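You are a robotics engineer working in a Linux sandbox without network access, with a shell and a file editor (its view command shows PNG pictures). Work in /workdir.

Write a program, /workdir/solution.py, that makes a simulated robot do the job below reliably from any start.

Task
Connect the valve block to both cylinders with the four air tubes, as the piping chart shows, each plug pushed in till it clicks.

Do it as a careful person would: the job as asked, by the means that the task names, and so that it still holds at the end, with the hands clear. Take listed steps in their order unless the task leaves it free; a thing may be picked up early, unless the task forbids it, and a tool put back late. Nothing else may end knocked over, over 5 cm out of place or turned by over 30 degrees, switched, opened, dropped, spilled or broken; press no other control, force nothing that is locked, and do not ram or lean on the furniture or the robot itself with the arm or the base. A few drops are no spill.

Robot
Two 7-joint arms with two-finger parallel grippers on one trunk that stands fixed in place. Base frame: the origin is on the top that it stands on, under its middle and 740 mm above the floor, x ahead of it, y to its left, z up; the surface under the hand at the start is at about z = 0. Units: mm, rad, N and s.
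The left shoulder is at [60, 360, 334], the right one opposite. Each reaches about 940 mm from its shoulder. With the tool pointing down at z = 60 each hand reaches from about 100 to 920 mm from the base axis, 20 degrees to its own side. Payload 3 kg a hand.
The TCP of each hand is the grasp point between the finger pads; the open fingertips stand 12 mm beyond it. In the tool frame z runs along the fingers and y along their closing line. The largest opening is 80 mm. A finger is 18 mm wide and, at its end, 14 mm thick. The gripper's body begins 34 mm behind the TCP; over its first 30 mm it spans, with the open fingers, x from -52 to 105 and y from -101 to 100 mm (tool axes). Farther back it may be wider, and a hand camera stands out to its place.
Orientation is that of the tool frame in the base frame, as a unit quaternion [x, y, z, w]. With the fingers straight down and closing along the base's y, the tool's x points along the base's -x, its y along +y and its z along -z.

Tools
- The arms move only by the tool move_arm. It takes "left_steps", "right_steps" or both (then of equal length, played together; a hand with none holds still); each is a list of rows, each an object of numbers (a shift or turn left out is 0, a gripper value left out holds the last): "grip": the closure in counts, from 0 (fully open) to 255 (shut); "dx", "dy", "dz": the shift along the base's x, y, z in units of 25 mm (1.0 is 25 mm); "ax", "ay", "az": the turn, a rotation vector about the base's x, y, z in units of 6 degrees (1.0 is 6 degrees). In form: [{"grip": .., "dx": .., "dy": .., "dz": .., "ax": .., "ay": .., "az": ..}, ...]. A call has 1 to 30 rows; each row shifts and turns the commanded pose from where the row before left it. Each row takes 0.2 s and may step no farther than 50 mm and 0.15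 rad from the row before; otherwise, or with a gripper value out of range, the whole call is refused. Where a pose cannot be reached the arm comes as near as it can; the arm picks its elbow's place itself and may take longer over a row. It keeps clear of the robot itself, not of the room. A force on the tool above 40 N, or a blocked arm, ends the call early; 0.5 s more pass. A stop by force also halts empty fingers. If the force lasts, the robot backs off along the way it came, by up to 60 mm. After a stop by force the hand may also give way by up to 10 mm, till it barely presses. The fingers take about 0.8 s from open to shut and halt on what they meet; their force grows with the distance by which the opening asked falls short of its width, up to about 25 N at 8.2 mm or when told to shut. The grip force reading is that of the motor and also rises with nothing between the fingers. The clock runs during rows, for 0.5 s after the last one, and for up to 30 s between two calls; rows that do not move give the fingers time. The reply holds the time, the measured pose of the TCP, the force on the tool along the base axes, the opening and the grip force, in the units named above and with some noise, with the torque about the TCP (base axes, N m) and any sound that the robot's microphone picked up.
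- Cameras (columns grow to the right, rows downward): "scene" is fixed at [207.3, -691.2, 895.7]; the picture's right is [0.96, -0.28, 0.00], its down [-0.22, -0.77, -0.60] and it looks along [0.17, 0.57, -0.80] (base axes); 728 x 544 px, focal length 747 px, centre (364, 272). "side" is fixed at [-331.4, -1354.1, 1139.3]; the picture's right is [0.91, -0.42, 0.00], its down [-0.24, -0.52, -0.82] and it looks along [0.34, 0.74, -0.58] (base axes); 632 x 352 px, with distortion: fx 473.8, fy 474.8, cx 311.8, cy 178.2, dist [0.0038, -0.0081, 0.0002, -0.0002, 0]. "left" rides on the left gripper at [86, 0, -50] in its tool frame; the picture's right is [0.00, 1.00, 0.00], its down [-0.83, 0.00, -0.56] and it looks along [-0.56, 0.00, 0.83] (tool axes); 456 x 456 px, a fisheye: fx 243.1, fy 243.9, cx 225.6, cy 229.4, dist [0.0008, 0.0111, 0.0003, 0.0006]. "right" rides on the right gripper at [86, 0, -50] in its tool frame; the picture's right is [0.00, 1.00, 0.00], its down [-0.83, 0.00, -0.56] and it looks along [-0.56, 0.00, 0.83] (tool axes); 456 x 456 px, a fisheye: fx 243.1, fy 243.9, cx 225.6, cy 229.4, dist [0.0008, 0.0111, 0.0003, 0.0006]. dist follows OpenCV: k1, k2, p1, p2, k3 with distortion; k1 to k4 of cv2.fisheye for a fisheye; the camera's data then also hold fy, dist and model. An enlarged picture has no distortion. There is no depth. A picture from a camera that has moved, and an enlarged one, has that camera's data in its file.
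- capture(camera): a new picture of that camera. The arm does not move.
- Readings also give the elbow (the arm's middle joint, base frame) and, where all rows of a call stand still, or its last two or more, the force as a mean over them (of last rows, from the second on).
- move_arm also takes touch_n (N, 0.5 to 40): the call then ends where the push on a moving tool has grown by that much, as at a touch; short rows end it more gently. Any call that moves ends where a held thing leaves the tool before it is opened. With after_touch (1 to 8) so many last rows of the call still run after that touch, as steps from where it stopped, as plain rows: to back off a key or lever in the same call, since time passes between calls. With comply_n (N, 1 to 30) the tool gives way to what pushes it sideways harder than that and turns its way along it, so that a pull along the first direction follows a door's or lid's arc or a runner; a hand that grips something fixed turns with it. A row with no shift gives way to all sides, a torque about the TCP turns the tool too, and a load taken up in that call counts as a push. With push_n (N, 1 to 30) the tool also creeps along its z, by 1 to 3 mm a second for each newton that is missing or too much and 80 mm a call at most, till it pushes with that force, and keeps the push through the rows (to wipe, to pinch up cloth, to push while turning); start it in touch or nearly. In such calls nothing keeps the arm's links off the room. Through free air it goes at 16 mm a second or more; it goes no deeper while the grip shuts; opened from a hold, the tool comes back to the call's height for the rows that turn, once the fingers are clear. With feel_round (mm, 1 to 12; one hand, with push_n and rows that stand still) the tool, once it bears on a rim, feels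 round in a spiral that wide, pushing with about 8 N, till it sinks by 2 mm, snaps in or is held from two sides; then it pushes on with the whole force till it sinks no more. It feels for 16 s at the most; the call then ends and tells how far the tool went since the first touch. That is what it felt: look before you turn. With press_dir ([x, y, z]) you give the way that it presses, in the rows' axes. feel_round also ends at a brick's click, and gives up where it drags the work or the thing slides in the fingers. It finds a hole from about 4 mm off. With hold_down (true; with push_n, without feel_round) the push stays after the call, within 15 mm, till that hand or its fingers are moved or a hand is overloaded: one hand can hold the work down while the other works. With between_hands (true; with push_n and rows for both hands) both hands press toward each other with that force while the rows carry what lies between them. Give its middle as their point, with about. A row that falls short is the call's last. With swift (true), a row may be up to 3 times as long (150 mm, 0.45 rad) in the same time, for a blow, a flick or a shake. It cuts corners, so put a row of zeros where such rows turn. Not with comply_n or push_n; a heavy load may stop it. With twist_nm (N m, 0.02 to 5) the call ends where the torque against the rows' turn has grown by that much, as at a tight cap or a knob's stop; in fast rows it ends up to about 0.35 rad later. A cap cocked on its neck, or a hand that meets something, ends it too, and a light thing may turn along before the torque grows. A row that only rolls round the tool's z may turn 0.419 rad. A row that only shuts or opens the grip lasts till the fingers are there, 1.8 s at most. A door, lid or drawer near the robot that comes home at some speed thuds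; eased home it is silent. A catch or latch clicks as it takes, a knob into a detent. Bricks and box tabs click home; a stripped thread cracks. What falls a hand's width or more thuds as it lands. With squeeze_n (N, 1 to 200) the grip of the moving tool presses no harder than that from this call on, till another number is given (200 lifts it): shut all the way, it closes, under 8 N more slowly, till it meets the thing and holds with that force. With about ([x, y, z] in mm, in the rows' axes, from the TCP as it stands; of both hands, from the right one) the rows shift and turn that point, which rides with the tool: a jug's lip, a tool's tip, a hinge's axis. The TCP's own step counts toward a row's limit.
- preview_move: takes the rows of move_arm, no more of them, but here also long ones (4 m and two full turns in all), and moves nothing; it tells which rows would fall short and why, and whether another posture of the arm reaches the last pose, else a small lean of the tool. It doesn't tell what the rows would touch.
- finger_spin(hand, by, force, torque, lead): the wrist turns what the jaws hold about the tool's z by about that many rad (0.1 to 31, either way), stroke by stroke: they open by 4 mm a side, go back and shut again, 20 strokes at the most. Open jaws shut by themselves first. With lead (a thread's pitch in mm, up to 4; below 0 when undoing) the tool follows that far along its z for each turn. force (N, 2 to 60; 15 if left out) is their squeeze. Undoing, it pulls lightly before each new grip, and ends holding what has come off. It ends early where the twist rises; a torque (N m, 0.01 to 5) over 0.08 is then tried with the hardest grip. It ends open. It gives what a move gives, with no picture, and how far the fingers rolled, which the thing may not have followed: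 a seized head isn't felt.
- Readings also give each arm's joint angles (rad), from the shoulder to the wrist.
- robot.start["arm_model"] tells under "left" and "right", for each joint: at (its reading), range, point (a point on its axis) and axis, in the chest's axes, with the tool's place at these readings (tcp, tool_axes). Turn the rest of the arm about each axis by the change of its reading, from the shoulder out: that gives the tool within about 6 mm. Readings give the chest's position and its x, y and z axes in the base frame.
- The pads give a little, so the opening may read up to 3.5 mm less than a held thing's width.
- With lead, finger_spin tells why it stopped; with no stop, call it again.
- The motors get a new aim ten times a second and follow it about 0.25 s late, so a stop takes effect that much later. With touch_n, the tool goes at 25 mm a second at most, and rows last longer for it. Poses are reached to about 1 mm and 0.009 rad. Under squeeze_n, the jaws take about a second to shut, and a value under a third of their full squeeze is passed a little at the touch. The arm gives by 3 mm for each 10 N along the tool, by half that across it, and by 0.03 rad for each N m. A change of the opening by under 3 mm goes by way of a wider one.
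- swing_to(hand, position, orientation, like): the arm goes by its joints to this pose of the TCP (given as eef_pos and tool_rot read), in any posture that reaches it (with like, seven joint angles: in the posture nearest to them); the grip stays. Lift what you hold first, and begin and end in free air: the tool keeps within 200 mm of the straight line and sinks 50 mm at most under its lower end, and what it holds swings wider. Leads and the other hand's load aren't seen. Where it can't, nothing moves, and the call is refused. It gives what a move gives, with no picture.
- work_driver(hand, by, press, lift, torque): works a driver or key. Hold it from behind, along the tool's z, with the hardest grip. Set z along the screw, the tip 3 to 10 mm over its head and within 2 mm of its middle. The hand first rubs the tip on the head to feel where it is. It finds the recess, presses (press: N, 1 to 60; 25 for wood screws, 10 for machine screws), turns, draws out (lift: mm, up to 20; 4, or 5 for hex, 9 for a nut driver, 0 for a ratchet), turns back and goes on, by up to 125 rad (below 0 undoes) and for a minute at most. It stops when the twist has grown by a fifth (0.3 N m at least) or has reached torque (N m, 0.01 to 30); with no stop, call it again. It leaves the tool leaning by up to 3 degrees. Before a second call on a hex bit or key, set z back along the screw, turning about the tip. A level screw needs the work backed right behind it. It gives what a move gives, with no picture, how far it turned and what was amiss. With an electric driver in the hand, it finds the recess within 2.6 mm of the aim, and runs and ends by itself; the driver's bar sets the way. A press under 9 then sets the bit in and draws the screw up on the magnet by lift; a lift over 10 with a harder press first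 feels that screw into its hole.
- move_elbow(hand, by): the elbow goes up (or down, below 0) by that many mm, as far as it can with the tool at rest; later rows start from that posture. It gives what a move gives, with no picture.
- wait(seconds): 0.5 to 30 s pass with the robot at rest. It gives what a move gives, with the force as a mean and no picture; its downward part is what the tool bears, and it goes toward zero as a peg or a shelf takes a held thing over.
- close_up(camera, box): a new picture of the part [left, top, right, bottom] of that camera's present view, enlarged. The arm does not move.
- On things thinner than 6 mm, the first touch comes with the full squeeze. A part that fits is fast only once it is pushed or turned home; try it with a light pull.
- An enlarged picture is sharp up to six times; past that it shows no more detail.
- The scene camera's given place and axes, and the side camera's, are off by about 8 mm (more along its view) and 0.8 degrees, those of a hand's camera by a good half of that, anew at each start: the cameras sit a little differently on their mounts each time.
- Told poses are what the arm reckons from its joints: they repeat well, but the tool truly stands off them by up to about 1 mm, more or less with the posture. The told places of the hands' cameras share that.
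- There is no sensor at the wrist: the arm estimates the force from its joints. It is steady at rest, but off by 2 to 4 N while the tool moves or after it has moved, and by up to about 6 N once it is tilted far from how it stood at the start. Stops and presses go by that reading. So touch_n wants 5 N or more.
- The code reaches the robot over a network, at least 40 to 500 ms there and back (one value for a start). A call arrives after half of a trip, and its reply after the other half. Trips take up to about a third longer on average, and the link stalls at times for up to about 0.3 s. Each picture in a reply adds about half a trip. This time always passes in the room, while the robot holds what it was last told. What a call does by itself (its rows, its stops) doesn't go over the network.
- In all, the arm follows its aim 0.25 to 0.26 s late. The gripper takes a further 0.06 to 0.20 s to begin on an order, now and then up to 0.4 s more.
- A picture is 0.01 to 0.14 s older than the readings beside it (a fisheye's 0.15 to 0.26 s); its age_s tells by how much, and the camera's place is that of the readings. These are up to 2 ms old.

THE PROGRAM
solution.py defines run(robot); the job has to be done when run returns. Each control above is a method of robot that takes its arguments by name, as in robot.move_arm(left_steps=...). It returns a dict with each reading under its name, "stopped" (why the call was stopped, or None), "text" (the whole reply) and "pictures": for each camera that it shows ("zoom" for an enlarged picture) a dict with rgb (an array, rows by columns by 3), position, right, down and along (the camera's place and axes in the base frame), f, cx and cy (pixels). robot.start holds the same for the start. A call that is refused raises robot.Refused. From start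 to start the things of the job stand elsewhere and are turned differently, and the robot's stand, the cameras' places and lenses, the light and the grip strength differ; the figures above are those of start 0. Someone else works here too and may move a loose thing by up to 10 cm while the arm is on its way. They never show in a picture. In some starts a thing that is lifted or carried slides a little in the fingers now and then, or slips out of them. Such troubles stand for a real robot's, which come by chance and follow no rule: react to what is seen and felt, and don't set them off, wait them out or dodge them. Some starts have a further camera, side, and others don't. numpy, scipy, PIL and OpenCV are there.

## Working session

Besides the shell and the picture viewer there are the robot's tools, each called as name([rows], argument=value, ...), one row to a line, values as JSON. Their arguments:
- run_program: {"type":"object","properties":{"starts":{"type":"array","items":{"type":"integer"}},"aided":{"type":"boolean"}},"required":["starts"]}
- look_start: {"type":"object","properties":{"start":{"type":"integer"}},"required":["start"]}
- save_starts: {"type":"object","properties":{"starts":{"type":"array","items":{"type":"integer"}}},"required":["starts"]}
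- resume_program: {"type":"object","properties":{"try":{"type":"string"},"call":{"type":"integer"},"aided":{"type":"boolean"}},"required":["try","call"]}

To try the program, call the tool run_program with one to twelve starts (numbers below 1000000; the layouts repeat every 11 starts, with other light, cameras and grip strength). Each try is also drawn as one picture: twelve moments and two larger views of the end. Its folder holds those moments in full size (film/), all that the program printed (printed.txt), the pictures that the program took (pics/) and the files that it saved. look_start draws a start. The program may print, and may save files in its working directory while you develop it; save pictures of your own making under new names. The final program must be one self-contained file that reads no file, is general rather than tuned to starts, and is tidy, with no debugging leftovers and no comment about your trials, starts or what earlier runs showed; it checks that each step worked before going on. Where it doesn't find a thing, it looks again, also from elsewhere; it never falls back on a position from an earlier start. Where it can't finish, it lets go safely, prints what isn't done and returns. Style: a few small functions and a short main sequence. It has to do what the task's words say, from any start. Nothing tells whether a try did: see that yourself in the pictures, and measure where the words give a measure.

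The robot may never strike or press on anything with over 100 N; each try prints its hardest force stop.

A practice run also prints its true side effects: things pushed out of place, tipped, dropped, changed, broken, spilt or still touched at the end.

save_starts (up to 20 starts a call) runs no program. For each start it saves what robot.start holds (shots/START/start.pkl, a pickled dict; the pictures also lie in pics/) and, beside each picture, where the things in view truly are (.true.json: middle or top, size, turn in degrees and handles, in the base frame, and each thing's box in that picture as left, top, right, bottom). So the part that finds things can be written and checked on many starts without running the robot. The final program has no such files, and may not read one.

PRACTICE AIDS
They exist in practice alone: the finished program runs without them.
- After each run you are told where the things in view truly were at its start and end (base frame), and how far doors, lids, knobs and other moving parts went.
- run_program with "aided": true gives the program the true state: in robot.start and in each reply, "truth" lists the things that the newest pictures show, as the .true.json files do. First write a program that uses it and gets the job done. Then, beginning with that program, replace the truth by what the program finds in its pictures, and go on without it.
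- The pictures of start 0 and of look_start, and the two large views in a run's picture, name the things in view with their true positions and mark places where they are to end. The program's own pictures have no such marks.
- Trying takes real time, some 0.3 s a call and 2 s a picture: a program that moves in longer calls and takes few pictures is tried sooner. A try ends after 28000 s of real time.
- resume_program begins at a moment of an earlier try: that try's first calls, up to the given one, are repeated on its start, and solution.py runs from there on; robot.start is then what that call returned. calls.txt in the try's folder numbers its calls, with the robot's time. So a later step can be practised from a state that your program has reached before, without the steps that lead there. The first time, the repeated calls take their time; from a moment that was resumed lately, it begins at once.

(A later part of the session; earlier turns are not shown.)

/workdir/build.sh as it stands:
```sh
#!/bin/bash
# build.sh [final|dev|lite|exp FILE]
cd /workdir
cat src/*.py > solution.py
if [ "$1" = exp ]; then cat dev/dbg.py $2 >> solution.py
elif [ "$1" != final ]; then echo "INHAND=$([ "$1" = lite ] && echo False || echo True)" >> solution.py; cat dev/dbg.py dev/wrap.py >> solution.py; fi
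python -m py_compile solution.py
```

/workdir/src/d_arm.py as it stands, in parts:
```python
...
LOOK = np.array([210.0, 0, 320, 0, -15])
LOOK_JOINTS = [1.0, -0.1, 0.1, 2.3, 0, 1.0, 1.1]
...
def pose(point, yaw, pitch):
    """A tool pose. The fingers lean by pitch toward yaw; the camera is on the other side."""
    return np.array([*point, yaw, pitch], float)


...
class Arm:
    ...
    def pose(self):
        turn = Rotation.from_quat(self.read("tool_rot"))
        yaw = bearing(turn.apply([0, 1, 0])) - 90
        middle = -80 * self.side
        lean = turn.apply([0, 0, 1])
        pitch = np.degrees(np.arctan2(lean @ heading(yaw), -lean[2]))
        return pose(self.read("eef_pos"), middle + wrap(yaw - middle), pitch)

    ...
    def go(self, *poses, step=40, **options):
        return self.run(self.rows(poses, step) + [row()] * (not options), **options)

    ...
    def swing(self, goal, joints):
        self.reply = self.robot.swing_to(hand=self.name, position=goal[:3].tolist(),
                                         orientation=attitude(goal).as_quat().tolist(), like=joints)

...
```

View /workdir/v/a.png

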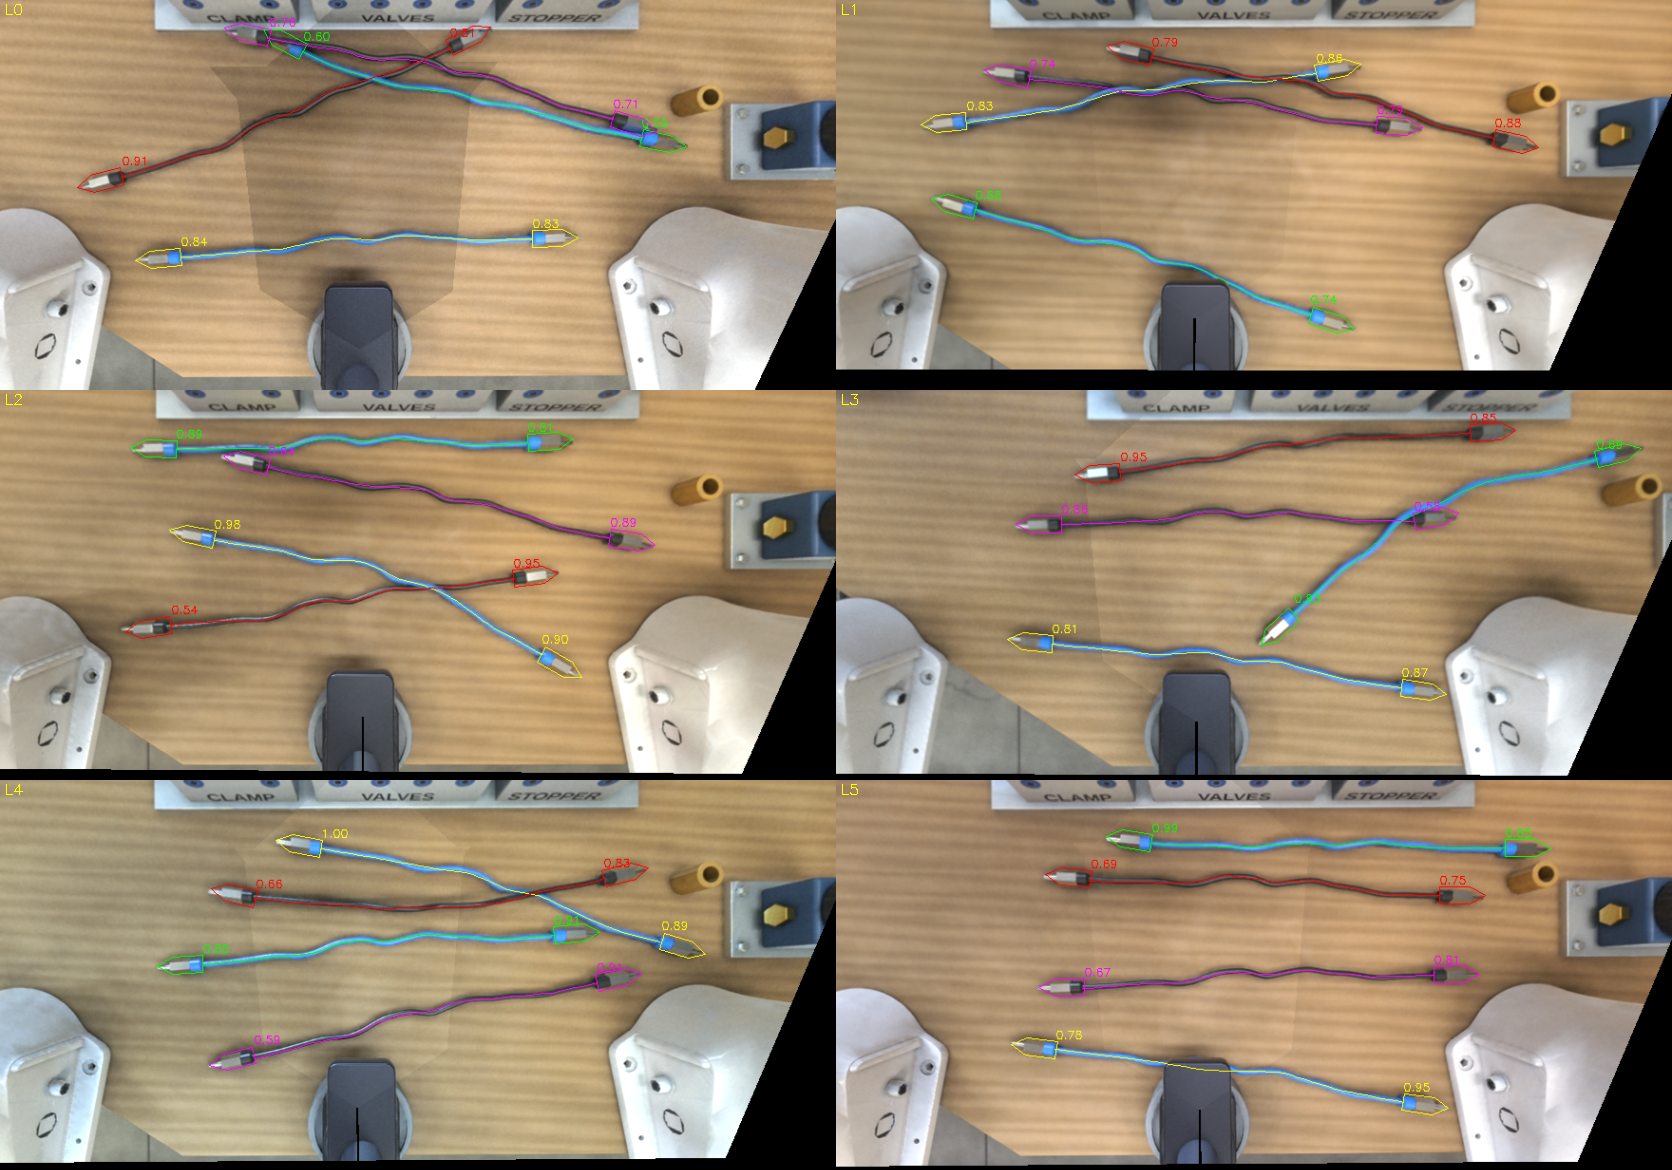

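View /workdir/v/b.png

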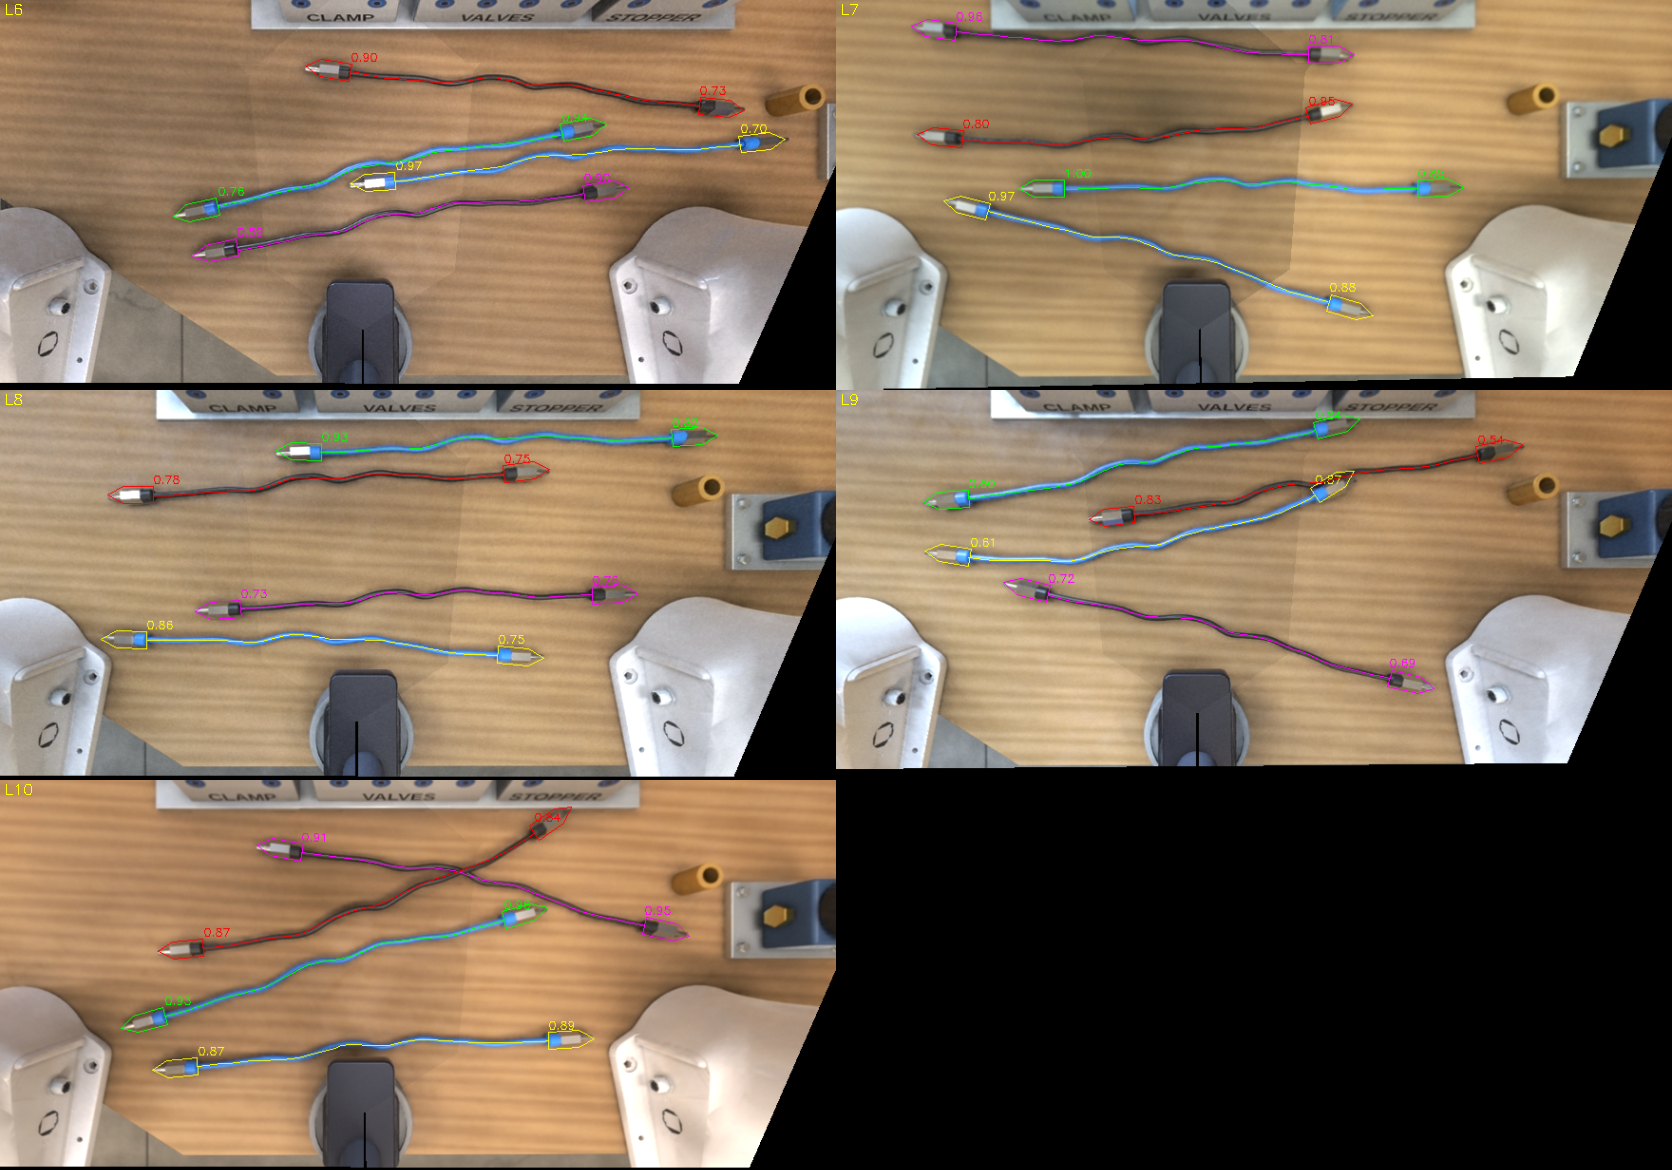

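View /workdir/start0/pics/000_scene.png

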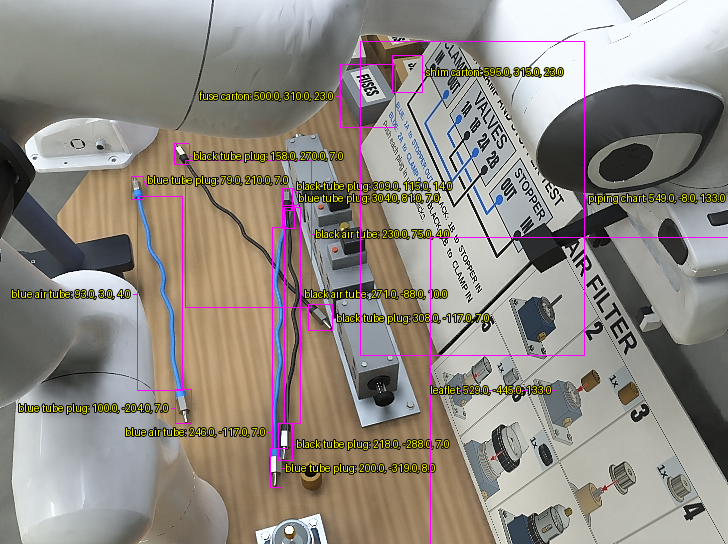

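```bash
cd /workdir && cat > dev/e15.py <<'EOF'
import time,os,pickle
np.set_printoptions(precision=1,suppress=True,linewidth=200)
START=int(os.getcwd().split('start')[-1])
_f=open('log.txt','a')
def log(*a): print(*a,file=_f,flush=True)
def why(a,*poses):
    rows = next(r for r in (a.rows(poses, s, s / 3) for s in (40,60, 90, 135, 200, 400)) if len(r) <= 30)
    t=a.robot.preview_move(left_steps=rows)['text']
    return '.' if 'every row is in reach' in t else 'B' if "robot's body" in t else 'O' if 'other arm' in t else 'J'
def run(robot):
    L,R=Arm(robot,'left'),Arm(robot,'right')
    for a in (R,L):
        p=a.pose(); a.go(pose([p[0]-60,p[1],420],0,0))
    R.go(pose([380,-380,600],0,0))
    L.swing(LOOK,LOOK_JOINTS)
    pit,yaw={4:(20,-90),5:(0,-90),7:(20,-110),8:(20,-70)}[START]
    ys=list(range(200,-241,-40)); xs=(250,200,160,130,100,70); log('pitch',pit,'yaw',yaw,'ys',ys,'xs',xs)
    out={}
    for z in (110,200,280,340,390,460):
        r=[''.join(why(L,pose([230,0,max(z,300)],yaw,pit),pose([max(x,190),y,z],yaw,pit),pose([x,y,z],yaw,pit)) for y in ys) for x in xs]
        log(z,*r); out[z]=r
    pickle.dump((pit,yaw,ys,xs,out),open('scan.pkl','wb'))
EOF
./build.sh exp dev/e15.py
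```

```text
(no output)
```

run_program(starts=[4,5,7,8], aided=true)

```text
start 4: the program ran to its end; ended at 63 s after 436 calls; force stops 0; side effects: none; picture: runs/021_start4/film.png
truly, at the start (base frame, mm): blue air tube middle [235.0, -139.0, 4.0]; blue tube plug middle [280.0, 63.0, 7.0], turned -61.0 degrees; blue tube plug middle [171.0, -336.0, 7.0], turned -94.0 degrees; black air tube middle [99.0, -67.0, 4.0]; black tube plug middle [53.0, 135.0, 7.0], turned -75.0 degrees; black tube plug middle [138.0, -270.0, 7.0], turned -57.0 degrees; blue air tube middle [174.0, -19.0, 4.0]; blue tube plug middle [153.0, 187.0, 7.0], turned -86.0 degrees; blue tube plug middle [184.0, -225.0, 7.0], turned -81.0 degrees; black air tube middle [221.0, -73.0, 9.0]; black tube plug middle [228.0, 134.0, 7.0], turned 172.0 degrees; black tube plug middle [247.0, -277.0, 7.0], turned 14.0 degrees; leaflet middle [529.0, -445.0, 133.0], turned -90.0 degrees; piping chart middle [526.0, 14.0, 133.0], turned -90.0 degrees; fuse carton middle [500.0, 310.0, 23.0], turned -85.0 degrees; shim carton middle [595.0, 315.0, 23.0], turned -93.0 degrees
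truly, at the end (base frame, mm): blue air tube middle [235.0, -139.0, 4.0]; blue tube plug middle [280.0, 63.0, 7.0], turned -61.0 degrees; blue tube plug middle [171.0, -336.0, 7.0], turned -94.0 degrees; black air tube middle [99.0, -67.0, 4.0]; black tube plug middle [53.0, 135.0, 7.0], turned -75.0 degrees; black tube plug middle [138.0, -270.0, 7.0], turned -57.0 degrees; blue air tube middle [174.0, -19.0, 4.0]; blue tube plug middle [153.0, 187.0, 7.0], turned -86.0 degrees; blue tube plug middle [184.0, -225.0, 7.0], turned -81.0 degrees; black air tube middle [221.0, -73.0, 9.0]; black tube plug middle [228.0, 134.0, 7.0], turned 172.0 degrees; black tube plug middle [247.0, -277.0, 7.0], turned 14.0 degrees; piping chart middle [526.0, 14.0, 133.0], turned -90.0 degrees

start 5: the program ran to its end; ended at 120 s after 436 calls; force stops 0; side effects: none; picture: runs/021_start5/film.png
truly, at the start (base frame, mm): blue air tube middle [41.0, -34.0, 4.0]; blue tube plug middle [69.0, 171.0, 7.0], turned -95.0 degrees; blue tube plug middle [4.0, -238.0, 7.0], turned -78.0 degrees; black air tube middle [140.0, -64.0, 4.0]; black tube plug middle [131.0, 143.0, 7.0], turned -85.0 degrees; black tube plug middle [141.0, -271.0, 7.0], turned -68.0 degrees; blue air tube middle [278.0, -137.0, 6.0]; blue tube plug middle [283.0, 70.0, 7.0], turned 174.0 degrees; blue tube plug middle [273.0, -345.0, 7.0], turned -1.0 degrees; black air tube middle [238.0, -71.0, 4.0]; black tube plug middle [245.0, 136.0, 7.0], turned -89.0 degrees; black tube plug middle [223.0, -277.0, 7.0], turned -72.0 degrees; leaflet middle [529.0, -445.0, 133.0], turned -90.0 degrees; piping chart middle [522.0, 6.0, 133.0], turned -93.0 degrees; filter bowl middle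 [200.0, -450.0, 111.0], turned -90.0 degrees; baffle nut middle [200.0, -450.0, 106.0], turned -90.0 degrees
truly, at the end (base frame, mm): blue air tube middle [41.0, -34.0, 4.0]; blue tube plug middle [69.0, 171.0, 7.0], turned -95.0 degrees; blue tube plug middle [4.0, -238.0, 7.0], turned -78.0 degrees; black air tube middle [140.0, -64.0, 4.0]; black tube plug middle [131.0, 143.0, 7.0], turned -85.0 degrees; black tube plug middle [141.0, -271.0, 7.0], turned -68.0 degrees; blue air tube middle [278.0, -137.0, 6.0]; blue tube plug middle [283.0, 70.0, 7.0], turned 174.0 degrees; blue tube plug middle [273.0, -345.0, 7.0], turned -1.0 degrees; black air tube middle [238.0, -71.0, 4.0]; black tube plug middle [245.0, 136.0, 7.0], turned -89.0 degrees; black tube plug middle [223.0, -277.0, 7.0], turned -72.0 degrees; piping chart middle [522.0, 6.0, 133.0], turned -93.0 degrees

start 7: the program ran to its end; ended at 45 s after 436 calls; force stops 0; side effects: none; picture: runs/021_start7/film.png
truly, at the start (base frame, mm): blue air tube middle [83.0, 38.0, 4.0]; blue tube plug middle [133.0, 239.0, 7.0], turned -102.0 degrees; blue tube plug middle [24.0, -161.0, 7.0], turned -84.0 degrees; black air tube middle [207.0, 64.0, 4.0]; black tube plug middle [205.0, 271.0, 7.0], turned -108.0 degrees; black tube plug middle [232.0, -141.0, 7.0], turned -49.0 degrees; blue air tube middle [153.0, -47.0, 4.0]; blue tube plug middle [151.0, 160.0, 7.0], turned -78.0 degrees; blue tube plug middle [150.0, -254.0, 7.0], turned -71.0 degrees; black air tube middle [306.0, 65.0, 4.0]; black tube plug middle [318.0, 272.0, 7.0], turned -98.0 degrees; black tube plug middle [290.0, -141.0, 7.0], turned -90.0 degrees; piping chart middle [535.0, 15.0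, 133.0], turned -88.0 degrees; leaflet middle [529.0, -445.0, 133.0], turned -90.0 degrees; fuse carton middle [500.0, 310.0, 23.0], turned -85.0 degrees; shim carton middle [595.0, 315.0, 23.0], turned -93.0 degrees
truly, at the end (base frame, mm): blue air tube middle [83.0, 38.0, 4.0]; blue tube plug middle [133.0, 239.0, 7.0], turned -102.0 degrees; blue tube plug middle [24.0, -161.0, 7.0], turned -84.0 degrees; black air tube middle [207.0, 64.0, 4.0]; black tube plug middle [205.0, 271.0, 7.0], turned -108.0 degrees; black tube plug middle [232.0, -141.0, 7.0], turned -49.0 degrees; blue air tube middle [153.0, -47.0, 4.0]; blue tube plug middle [151.0, 160.0, 7.0], turned -78.0 degrees; blue tube plug middle [150.0, -254.0, 7.0], turned -71.0 degrees; black air tube middle [306.0, 65.0, 4.0]; black tube plug middle [318.0, 272.0, 7.0], turned -98.0 degrees; black tube plug middle [290.0, -141.0, 7.0], turned -90.0 degrees; piping chart middle [535.0, 15.0, 133.0], turned -88.0 degrees

start 8: the program ran to its end; ended at 187 s after 436 calls; force stops 0; side effects: none; picture: runs/021_start8/film.png
truly, at the start (base frame, mm): blue air tube middle [83.0, 39.0, 4.0]; blue tube plug middle [89.0, 246.0, 7.0], turned -89.0 degrees; blue tube plug middle [70.0, -167.0, 7.0], turned -72.0 degrees; black air tube middle [131.0, -58.0, 4.0]; black tube plug middle [119.0, 149.0, 7.0], turned -84.0 degrees; black tube plug middle [135.0, -265.0, 7.0], turned -67.0 degrees; blue air tube middle [295.0, -142.0, 4.0]; blue tube plug middle [283.0, 64.0, 7.0], turned -84.0 degrees; blue tube plug middle [299.0, -349.0, 7.0], turned -67.0 degrees; black air tube middle [254.0, 33.0, 4.0]; black tube plug middle [238.0, 240.0, 7.0], turned -83.0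 degrees; black tube plug middle [262.0, -174.0, 7.0], turned -66.0 degrees; leaflet middle [529.0, -445.0, 133.0], turned -90.0 degrees; piping chart middle [531.0, 24.0, 133.0], turned -94.0 degrees; fuse carton middle [500.0, 310.0, 23.0], turned -85.0 degrees; filter bowl middle [200.0, -450.0, 111.0], turned -90.0 degrees
truly, at the end (base frame, mm): blue air tube middle [83.0, 39.0, 4.0]; blue tube plug middle [89.0, 246.0, 7.0], turned -89.0 degrees; blue tube plug middle [70.0, -167.0, 7.0], turned -72.0 degrees; black air tube middle [131.0, -58.0, 4.0]; black tube plug middle [119.0, 149.0, 7.0], turned -84.0 degrees; black tube plug middle [135.0, -265.0, 7.0], turned -67.0 degrees; blue air tube middle [295.0, -142.0, 4.0]; blue tube plug middle [283.0, 64.0, 7.0], turned -84.0 degrees; blue tube plug middle [299.0, -349.0, 7.0], turned -67.0 degrees; black air tube middle [254.0, 33.0, 4.0]; black tube plug middle [238.0, 240.0, 7.0], turned -83.0 degrees; black tube plug middle [262.0, -174.0, 7.0], turned -66.0 degrees; piping chart middle [531.0, 24.0, 133.0], turned -94.0 degrees
```

```bash
cd /workdir && cat runs/021_start{4,5,7,8}/log.txt; cat dev/t_scan.py; sed -n 1,12p runs/015_start7/log.txt
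```

```text
pitch 20 yaw -90 ys [200, 160, 120, 80, 40, 0, -40, -80, -120, -160, -200, -240] xs (250, 200, 160, 130, 100, 70)
110 JJ.......... JJJ......... JJJ......... JJJ......... JJJ..BB.B... JJJ..BBJBBB.
200 JJ.......... JJJ......... JJJJ........ JJJJ........ JJJJ.......O JJJJ.BB..B.O
280 ............ JJ.........O JJJ........O JJJ........O JJJ.......OO JJJJ......OO
340 ............ ............ J..........O JJ.........O JJ........OO JJ........OO
390 ............ ............ ...........O ...........O J..........O J..........O
460 ............ ............ ............ ............ ............ ............
pitch 0 yaw -90 ys [200, 160, 120, 80, 40, 0, -40, -80, -120, -160, -200, -240] xs (250, 200, 160, 130, 100, 70)
110 J........... JJ.......... JJ.........B JJJ.......OB JJJ..B....OB JJJ..B....OB
200 ............ B..........O BB.........O BB........OO BB........OO BB...B..B.OO
280 ............ ...........O J.........OO J.........OO J.........OO J........OOO
340 ............ ...........O ..........OO ..........OO ..........OO ..........OO
390 ............ ............ ...........O ...........O ...........O ...........O
460 ............ ............ ............ ............ ............ ............
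pitch 20 yaw -110 ys [200, 160, 120, 80, 40, 0, -40, -80, -120, -160, -200, -240] xs (250, 200, 160, 130, 100, 70)
110 J........... JJJ......... JJJ......... JJJ......... JJJ......... JJJ..BBBB...
200 J........... JJJ......... JJJJ........ JJJJ........ JJJJ.......O JJJJ..B..B.O
280 ............ J........... BJ.......... BJJ........O BJJ.......OO BJJ.......OO
340 ............ ............ ............ B..........O B..........O BJ........OO
390 ............ ............ ............ ...........O ...........O ...........O
460 ............ ............ ............ ............ ............ ............
pitch 20 yaw -70 ys [200, 160, 120, 80, 40, 0, -40, -80, -120, -160, -200, -240] xs (250, 200, 160, 130, 100, 70)
110 JJ.......... JBJ........B JJJ........B JJJ........B JJJ.BB.....B JJJ.BBB....B
200 BJJ......... JJBJ.......O JJBJ.......O JJBJ.......O JJBJ.......O JJBJBB...B.O
280 J........... BBB.......OO JBB.......OO JBB.......OO JBBJ......OO JBBJ.B....OO
340 ............ ...........O JJ........OO JJ........OO JJ........OO JJ........OO
390 ............ ............ ...........O ..........OO J.........OO J.........OO
460 ............ ............ ............ ............ ............ ............
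import pickle,glob,collections
import numpy as np
R={}
for f in glob.glob('runs/017_start2*/scan.pkl'): R.update(pickle.load(open(f,'rb')))
pickle.dump(R,open('dev/scan.pkl','wb'))
def code(v):
    if v is None: return '#'
    r=v[0]
    if not r: return '.'
    if 'near the robot' in r: return 'n'
    if 'on the robot' in r: return 'F'
    if 'other arm' in r: return 'o'
    if 'asked' in r: return 't'
    if '40 N' in r: return 'X'
    return '?'
print(collections.Counter(code(v) for v in R.values()))
for k,v in R.items():
    if code(v) in '?oXt': print(k,v[0][:120],v[1].round())
for p in (0,20):
    print('pitch',p,'  y=-40,20,80,120,160,200,240,280;  yaw 30 60 90 120 150')
    for x in (200,170,140,110,80,50,20):
        print('%4d'%x,'   '.join(''.join(code(R.get((p,yw,x,y))) for y in (-40,20,80,120,160,200,240,280)) for yw in (30,60,90,120,150)))
  21.1 block 1 [325.2 -40.2  45.3   0.1]
  43.9 block -1 [325.4 -39.5  45.   -0.1]
  45.6 #1 right cpu 8 blu0 (152,139,89;1.0) (150,-232,-89;0.8) | blu1 (128,219,76;1.0) (30,-137,-106;0.9) | bla2 (293,-117,-91;0.9) (317,252,83;1.0) | bla3 (205,251,83;0.9) (227,-117,-74;0.9)
  45.6    SHIFT blu1 2 right [124.5 205.7  15.7  76.2  20. ] -> [111.4 158.7  18.7  74.8  20. ]
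  58.7      aim [-1.9  0.5  0.   0.   0. ]
  65.9      take True op 4.8 z 15.6
  71.0        heard None stop stopped in row 12 (right hand): the arm was blocked (arm near the robot's body); the commanded pose is now the [112.7 159.   33.   74.9  20.1] {'touch_n': 8}
  78.1 #2 right cpu 18 blu0 (150,-231,-89;0.8) (152,139,90;1.0) | blu1 (16,-181,-106;0.8) (118,175,75;1.0) | bla2 (293,-116,-91;0.9) (317,253,82;1.0) | bla3 (227,-116,-74;0.9) (205,251,83;0.9)
  98.0    SHIFT bla3 4 left [220.7 -86.   15.7 -77.5  20. ] -> [ 130.7 -161.3   18.7 -100.2   20. ]
 103.0      aim [-2.4 -0.7  0.   0.   0. ]
 108.3        heard None stop stopped in row 15 (left hand): the force on the tool passed its limit at 40 N (the readings are from after the [218.4 -87.1  14.9 -77.6  19.9] {'touch_n': 7}
 110.1      take True op 4.8 z 15.9
```

```bash
cd /workdir && cat runs/020_start4/log.txt; python dev/t_scan.py; grep -v "^ *[0-9.]* *\(inhand\|aim\)" runs/015_start4/log.txt | cut -c1-220 | head -70
```

```text
[ 379.6 -379.4  600.6    0.     0. ] [-0.  -0.6 -0.   2.  -0.   1.8 -0. ] [ -62.  -359.9  637.2]
ys [-160, -180, -200, -220, -240, -260, -280, -300, -320, -340]
0 220 ....BOBBOO .....OBBOO ......BBBO ........OO
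0 190 ...BBBOOOO ....BOBOOO ......BBBB ......BOOO
0 160 ..BBBOOOOO ....OOBOBO ....OOOBOO ....OOOOOO
0 120 ..OOOOOOOO ..OOOOOOOO ..OOOOOOOO ..OOOOOOOO
0  80 .OOOOOOOOO .OOOOOOOOO .OOOOOOOOO .OOOOOOOOO
0  40 .OOOOOOOOO .OOOOOOOOO .OOOOOOOOO .OOOOOOOOO
20 220 ....BBBBBO ......BBBO .......BBB .........B
20 190 ...BBBBOOO .....BBBBB ......OBBB ........BB
20 160 ...BBBBOOO ....BBBBBB ......OOOO ......BBBB
20 120 ...BBBBBBB ....BBBBBB ....BBBBBB ....BBBBBB
20  80 B..BBBBOBO ....BBBBBB ....BOBBBB ....BBOBBB
20  40 B..BBBBBOO B...BOOBBB BBB.BOOOOO B...BBBBOO
ys [200, 160, 120, 80, 40, 0, -40, -80, -120, -160, -200, -240, -280]
-90 460 ............. ............. .............
-90 300 ............. J..........OO JJJ........OO
-90 120 JJ........... J............ BB..........B
-150 460 ............. ............. .............
-230 460 ............J ............J .............
-230 250 ............. ............. .........OOOO
Counter({'#': 289, '.': 245, 'n': 6})
pitch 0   y=-40,20,80,120,160,200,240,280;  yaw 30 60 90 120 150
 200 .....###   ......##   ......##   ......##   ......##
 170 .....###   .....###   .......#   ......##   .......#
 140 .....###   .....###   ......##   ......##   ......##
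 110 .##..###   #....###   ##...###   .##..###   .....###
  80 ###..###   ###..###   ##...###   .##..###   .##..###
  50 ####.###   ####.###   ####.###   ####.###   ####.###
  20 ########   ########   ########   ########   ####.###
pitch 20   y=-40,20,80,120,160,200,240,280;  yaw 30 60 90 120 150
 200 .....###   ......##   .......#   ........   ........
 170 .....###   #.....##   .......#   .......#   .......#
 140 .##..###   #.....##   .#.nn..#   .......#   .......#
 110 ####.###   ####..##   ###nn.##   .##...##   ......##
  80 ####.###   ####..##   ###nn.##   .###..##   .##..###
  50 ########   #####.##   #####.##   #####.##   ####.###
  20 ########   ########   #####.##   ########   ####.###
  20.6 block 1 [325.6 -39.   44.8  -0. ]
  43.3 block -1 [324.4 -39.7  45.4   0.1]
  45.0 #1 right cpu 8 blu0 (177,-316,-106;0.9) (276,40,79;1.0) | blu1 (154,165,92;0.9) (184,-204,-85;0.9) | bla2 (134,-248,-78;0.9) (59,111,103;0.5) | bla3 (244,-256,-75;0.8) (223,110,75;0.6)
  45.0    PLUG_IN blu1 0 right [154.3 178.2  15.7  92.9  20. ] -> CLAMP OUT
  63.6      take True op 14.6 z 15.6
  77.2        heard snap stop None [308.9  83.9  53.5   0.1  19.5] {'touch_n': 22}
  79.4      push_home CLAMP OUT True [-14.9 123.6  53.1]
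  88.7 #2 right cpu 13 blu0 CLAMP OUT (165,-202,-73;1.0) | blu1 (177,-316,-106;0.9) (276,40,78;1.0) | bla2 (134,-248,-78;0.9) (59,111,103;0.5) | bla3 (243,-255,-75;0.8) (227,110,84;0.6)
 102.6    PLUG_IN blu0 46 left [ 168.9 -215.4   15.7  -73.2   20. ] -> 2A
 115.2      take True op 14.6 z 15.2
 127.9        heard snap stop None [309.6 -59.3  53.4  -0.2  19.7] {'touch_n': 22}
 130.1      push_home 2A True [-15.7 -20.5  53.7]
 137.2 #3 left cpu 19 blu0 CLAMP OUT 2A | blu1 (178,-315,-105;0.9) (278,40,78;1.0) | bla2 (135,-247,-78;0.9) (61,112,103;0.6) | bla3 (245,-255,-75;0.8) (225,109,75;0.6)
 154.3    SHIFT bla3 38 right [220.7  48.1  15.7  86.2  20. ] -> [164.8  85.1  18.7 103.4  20. ]
 166.7      take True op 5.3 z 15.6
 169.1        heard pop stop None [164.3  85.2  81.6 103.5  20. ] {}
 180.5 #4 right cpu 26 blu0 2A (128,208,81;0.9) | blu1 CLAMP OUT (177,-316,-106;0.9) | bla2 (133,-248,-77;0.9) (59,111,104;0.5) | bla3 (148,147,104;0.6) (230,-215,-83;0.9)
 196.3    SHIFT bla2 6 left [ 123.6 -202.7   15.7  -80.6   20. ] -> [149.7 -80.2  18.7 -64.1  20. ]
 208.5      take True op 5.0 z 15.2
 223.9 #5 left cpu 34 blu0 CLAMP OUT (178,-315,-106;0.9) | blu1 2A (130,209,80;0.9) | bla2 (31,217,109;0.7) (169,-120,-66;0.9) | bla3 (150,148,104;0.7) (232,-214,-82;0.9)
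 223.9      unreachable left 8 [ 175.  -132.2   15.7  -66.7   20. ] [ 311.6 -235.    53.1   -0.    20. ]
 238.2      unreachable right 8 [ 175.  -132.2   15.7  -66.7   20. ] [ 310.8 -235.7   53.7    0.1   20. ]
 247.2    PLUG_IN bla2 46 left [ 175.  -132.2   15.7  -66.7   20. ] -> 2B
 259.4      take True op 14.6 z 15.4
 271.9        heard snap stop None [306.3 -99.4  53.7   0.   19.5] {'touch_n': 22}
 273.7      push_home 2B True [-16.7 -60.6  53.6]
 276.4        heard None stop stopped in row 2 (left hand): the force on the tool passed its limit at 40 N (the readings are from after the  [312.4 -99.7  69.2  -0.1  19.6] {}
 279.6 #6 left cpu 38 blu0 2A (131,209,81;0.8) | blu1 CLAMP OUT (178,-314,-106;0.9) | bla2 2B (45,140,115;0.6) | bla3 (232,-214,-83;0.9) (150,147,104;0.6)
 279.6    SHIFT bla3 12 left [ 213.2 -120.6   13.3  -76.1    0. ] -> [171.9 -72.7  16.3 -84.9   0. ]
 298.6      take True op 5.0 z 15.3
 312.7 #7 left cpu 45 blu0 CLAMP OUT (178,-315,-106;0.9) | blu1 2A (127,223,86;0.9) | bla2 (182,-164,-86;1.0) (144,203,95;0.6) | bla3 2B (41,137,115;0.6)
 312.7      unreachable left 8 [ 183.4 -177.4   15.7  -86.3   20. ] [ 311.6 -235.    53.1   -0.    20. ]
 326.6      unreachable right 8 [ 183.4 -177.4   15.7  -86.3   20. ] [ 310.8 -235.7   53.7    0.1   20. ]
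 326.6    SHIFT bla3 24 right [141.1 -14.2  19.7 120.3  20. ] -> [134.5  -3.5  22.7 120.2  20. ]
 343.2      take True op 5.0 z 19.6
 346.6        heard None stop stopped in row 9 (right hand): the force on the tool passed its limit at 49 N (the readings are from after the [153.8 -25.1 155.  119.7  19.7] {}
 355.1 #8 right cpu 52 blu0 CLAMP OUT (177,-316,-106;0.9) | blu1 2A (126,222,87;0.9) | bla2 (181,-165,-86;1.0) (141,202,96;0.6) | bla3 2B (5,100,123;0.6)
 368.3      unreachable left 8 [ 182.4 -178.4   15.7  -86.8   20. ] [ 311.6 -235.    53.1   -0.    20. ]
 376.9      unreachable right 8 [ 182.4 -178.4   15.7  -86.8   20. ] [ 310.8 -235.7   53.7    0.1   20. ]
 376.9    SHIFT bla3 28 right [103.5 -13.8  15.7 135.5  20. ] -> [169.8  61.   18.7  89.   20. ]
 393.5      take True op 5.1 z 15.6
 411.0 #9 right cpu 59 blu0 CLAMP OUT (177,-316,-106;0.9) | blu1 2A (132,224,82;0.9) | bla2 2B (137,153,79;0.4) | bla3 (189,-161,-84;1.0) (151,201,92;0.6)
 424.6      unreachable left 8 [ 190.5 -174.9   15.7  -84.2   20. ] [ 311.6 -235.    53.1   -0.    20. ]
 433.2      unreachable right 8 [ 190.5 -174.9   15.7  -84.2   20. ] [ 310.8 -235.7   53.7    0.1   20. ]
 433.2    SHIFT bla2 24 right [128.6 -26.6  19.7 129.7  20. ] -> [133.   -5.4  22.7 119.7  20. ]
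 451.6      take False op 14.1 z 19.5
 459.3 #10 right cpu 67 blu0 CLAMP OUT (177,-316,-106;0.9) | blu1 2A (132,224,83;0.9) | bla2 2B (137,153,78;0.4) | bla3 (189,-161,-84;0.9) (151,201,92;0.6)
 473.0      unreachable left 8 [ 190.4 -174.6   15.7  -84.5   20. ] [ 311.6 -235.    53.1   -0.    20. ]
 481.7      unreachable right 8 [ 190.4 -174.6   15.7  -84.5   20. ] [ 310.8 -235.7   53.7    0.1   20. ]
 481.7    SHIFT bla2 24 right [129.2 -26.   19.7 126.3   0. ] -> [170.4  28.9  22.7  97.8   0. ]
 498.7      take False op 14.1 z 19.6
 505.9 #11 right cpu 75 blu0 CLAMP OUT (177,-316,-106;0.9) | blu1 2A (132,224,83;0.9) | bla2 (150,202,93;0.6) (189,-161,-84;1.0) | bla3 2B (137,153,78;0.4)
 519.6      unreachable left 8 [ 190.4 -174.7   15.7  -84.3   20. ] [ 311.6 -235.    53.1   -0.    20. ]
 528.2      unreachable right 8 [ 190.4 -174.7   15.7  -84.3   20. ] [ 310.8 -235.7   53.7    0.1   20. ]
 539.0    SHIFT bla3 24 left [128.1 -25.1  19.7 -54.2   0. ] -> [173.3  28.1  22.7 -87.6   0. ]
 551.4      take False op 14.1 z 19.3
 556.9 #12 left cpu 82 blu0 CLAMP OUT (179,-315,-105;0.9) | blu1 2A (134,225,83;0.9) | bla2 2B (139,154,77;0.4) | bla3 (190,-161,-83;1.0) (152,204,93;0.6)
 556.9      unreachable left 8 [ 191.7 -174.5   15.7  -83.3   20. ] [ 311.6 -235.    53.1   -0.    20. ]
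 570.9      unreachable right 8 [ 191.7 -174.5   15.7  -83.3   20. ] [ 310.8 -235.7   53.7    0.1   20. ]
 570.9    SHIFT bla2 24 right [130.4 -26.4  19.7 126.1  20. ] -> [128.3 -13.1  22.7 122.9  20. ]
 588.5      take False op 14.1 z 19.5
 596.4 #13 right cpu 88 blu0 CLAMP OUT (177,-316,-106;0.9) | blu1 2A (132,224,82;0.9) | bla2 2B (137,154,79;0.4) | bla3 (150,203,92;0.6) (189,-161,-84;1.0)
 609.4      unreachable left 8 [ 190.2 -174.4   15.7  -84.7   20. ] [ 311.6 -235.    53.1   -0.    20. ]
 618.1      unreachable right 8 [ 190.2 -174.4   15.7  -84.7   20. ] [ 310.8 -235.7   53.7    0.1   20. ]
 618.1    SHIFT bla2 36 right [115.9  71.   13.3  74.4   0. ] -> [176.  117.2  16.3  72.9   0. ]
 625.1      take False op 14.1 z 130.1
 631.0 #14 right cpu 96 blu0 CLAMP OUT (177,-316,-106;0.9) | blu1 2A (132,224,82;0.9) | bla2 2B (137,153,79;0.4) | bla3 (151,203,92;0.6) (189,-161,-84;1.0)
 645.0      unreachable left 8 [ 190.3 -174.5   15.7  -84.6   20. ] [ 311.6 -235.    53.1   -0.    20. ]
 653.7      unreachable right 8 [ 190.3 -174.5   15.7  -84.6   20. ] [ 310.8 -235.7   53.7    0.1   20. ]
 665.6      unreachable left 3 [ 116.5   71.3   13.3 -106.5    0. ] [ 116.5   71.3   13.3 -106.5    0. ]
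```

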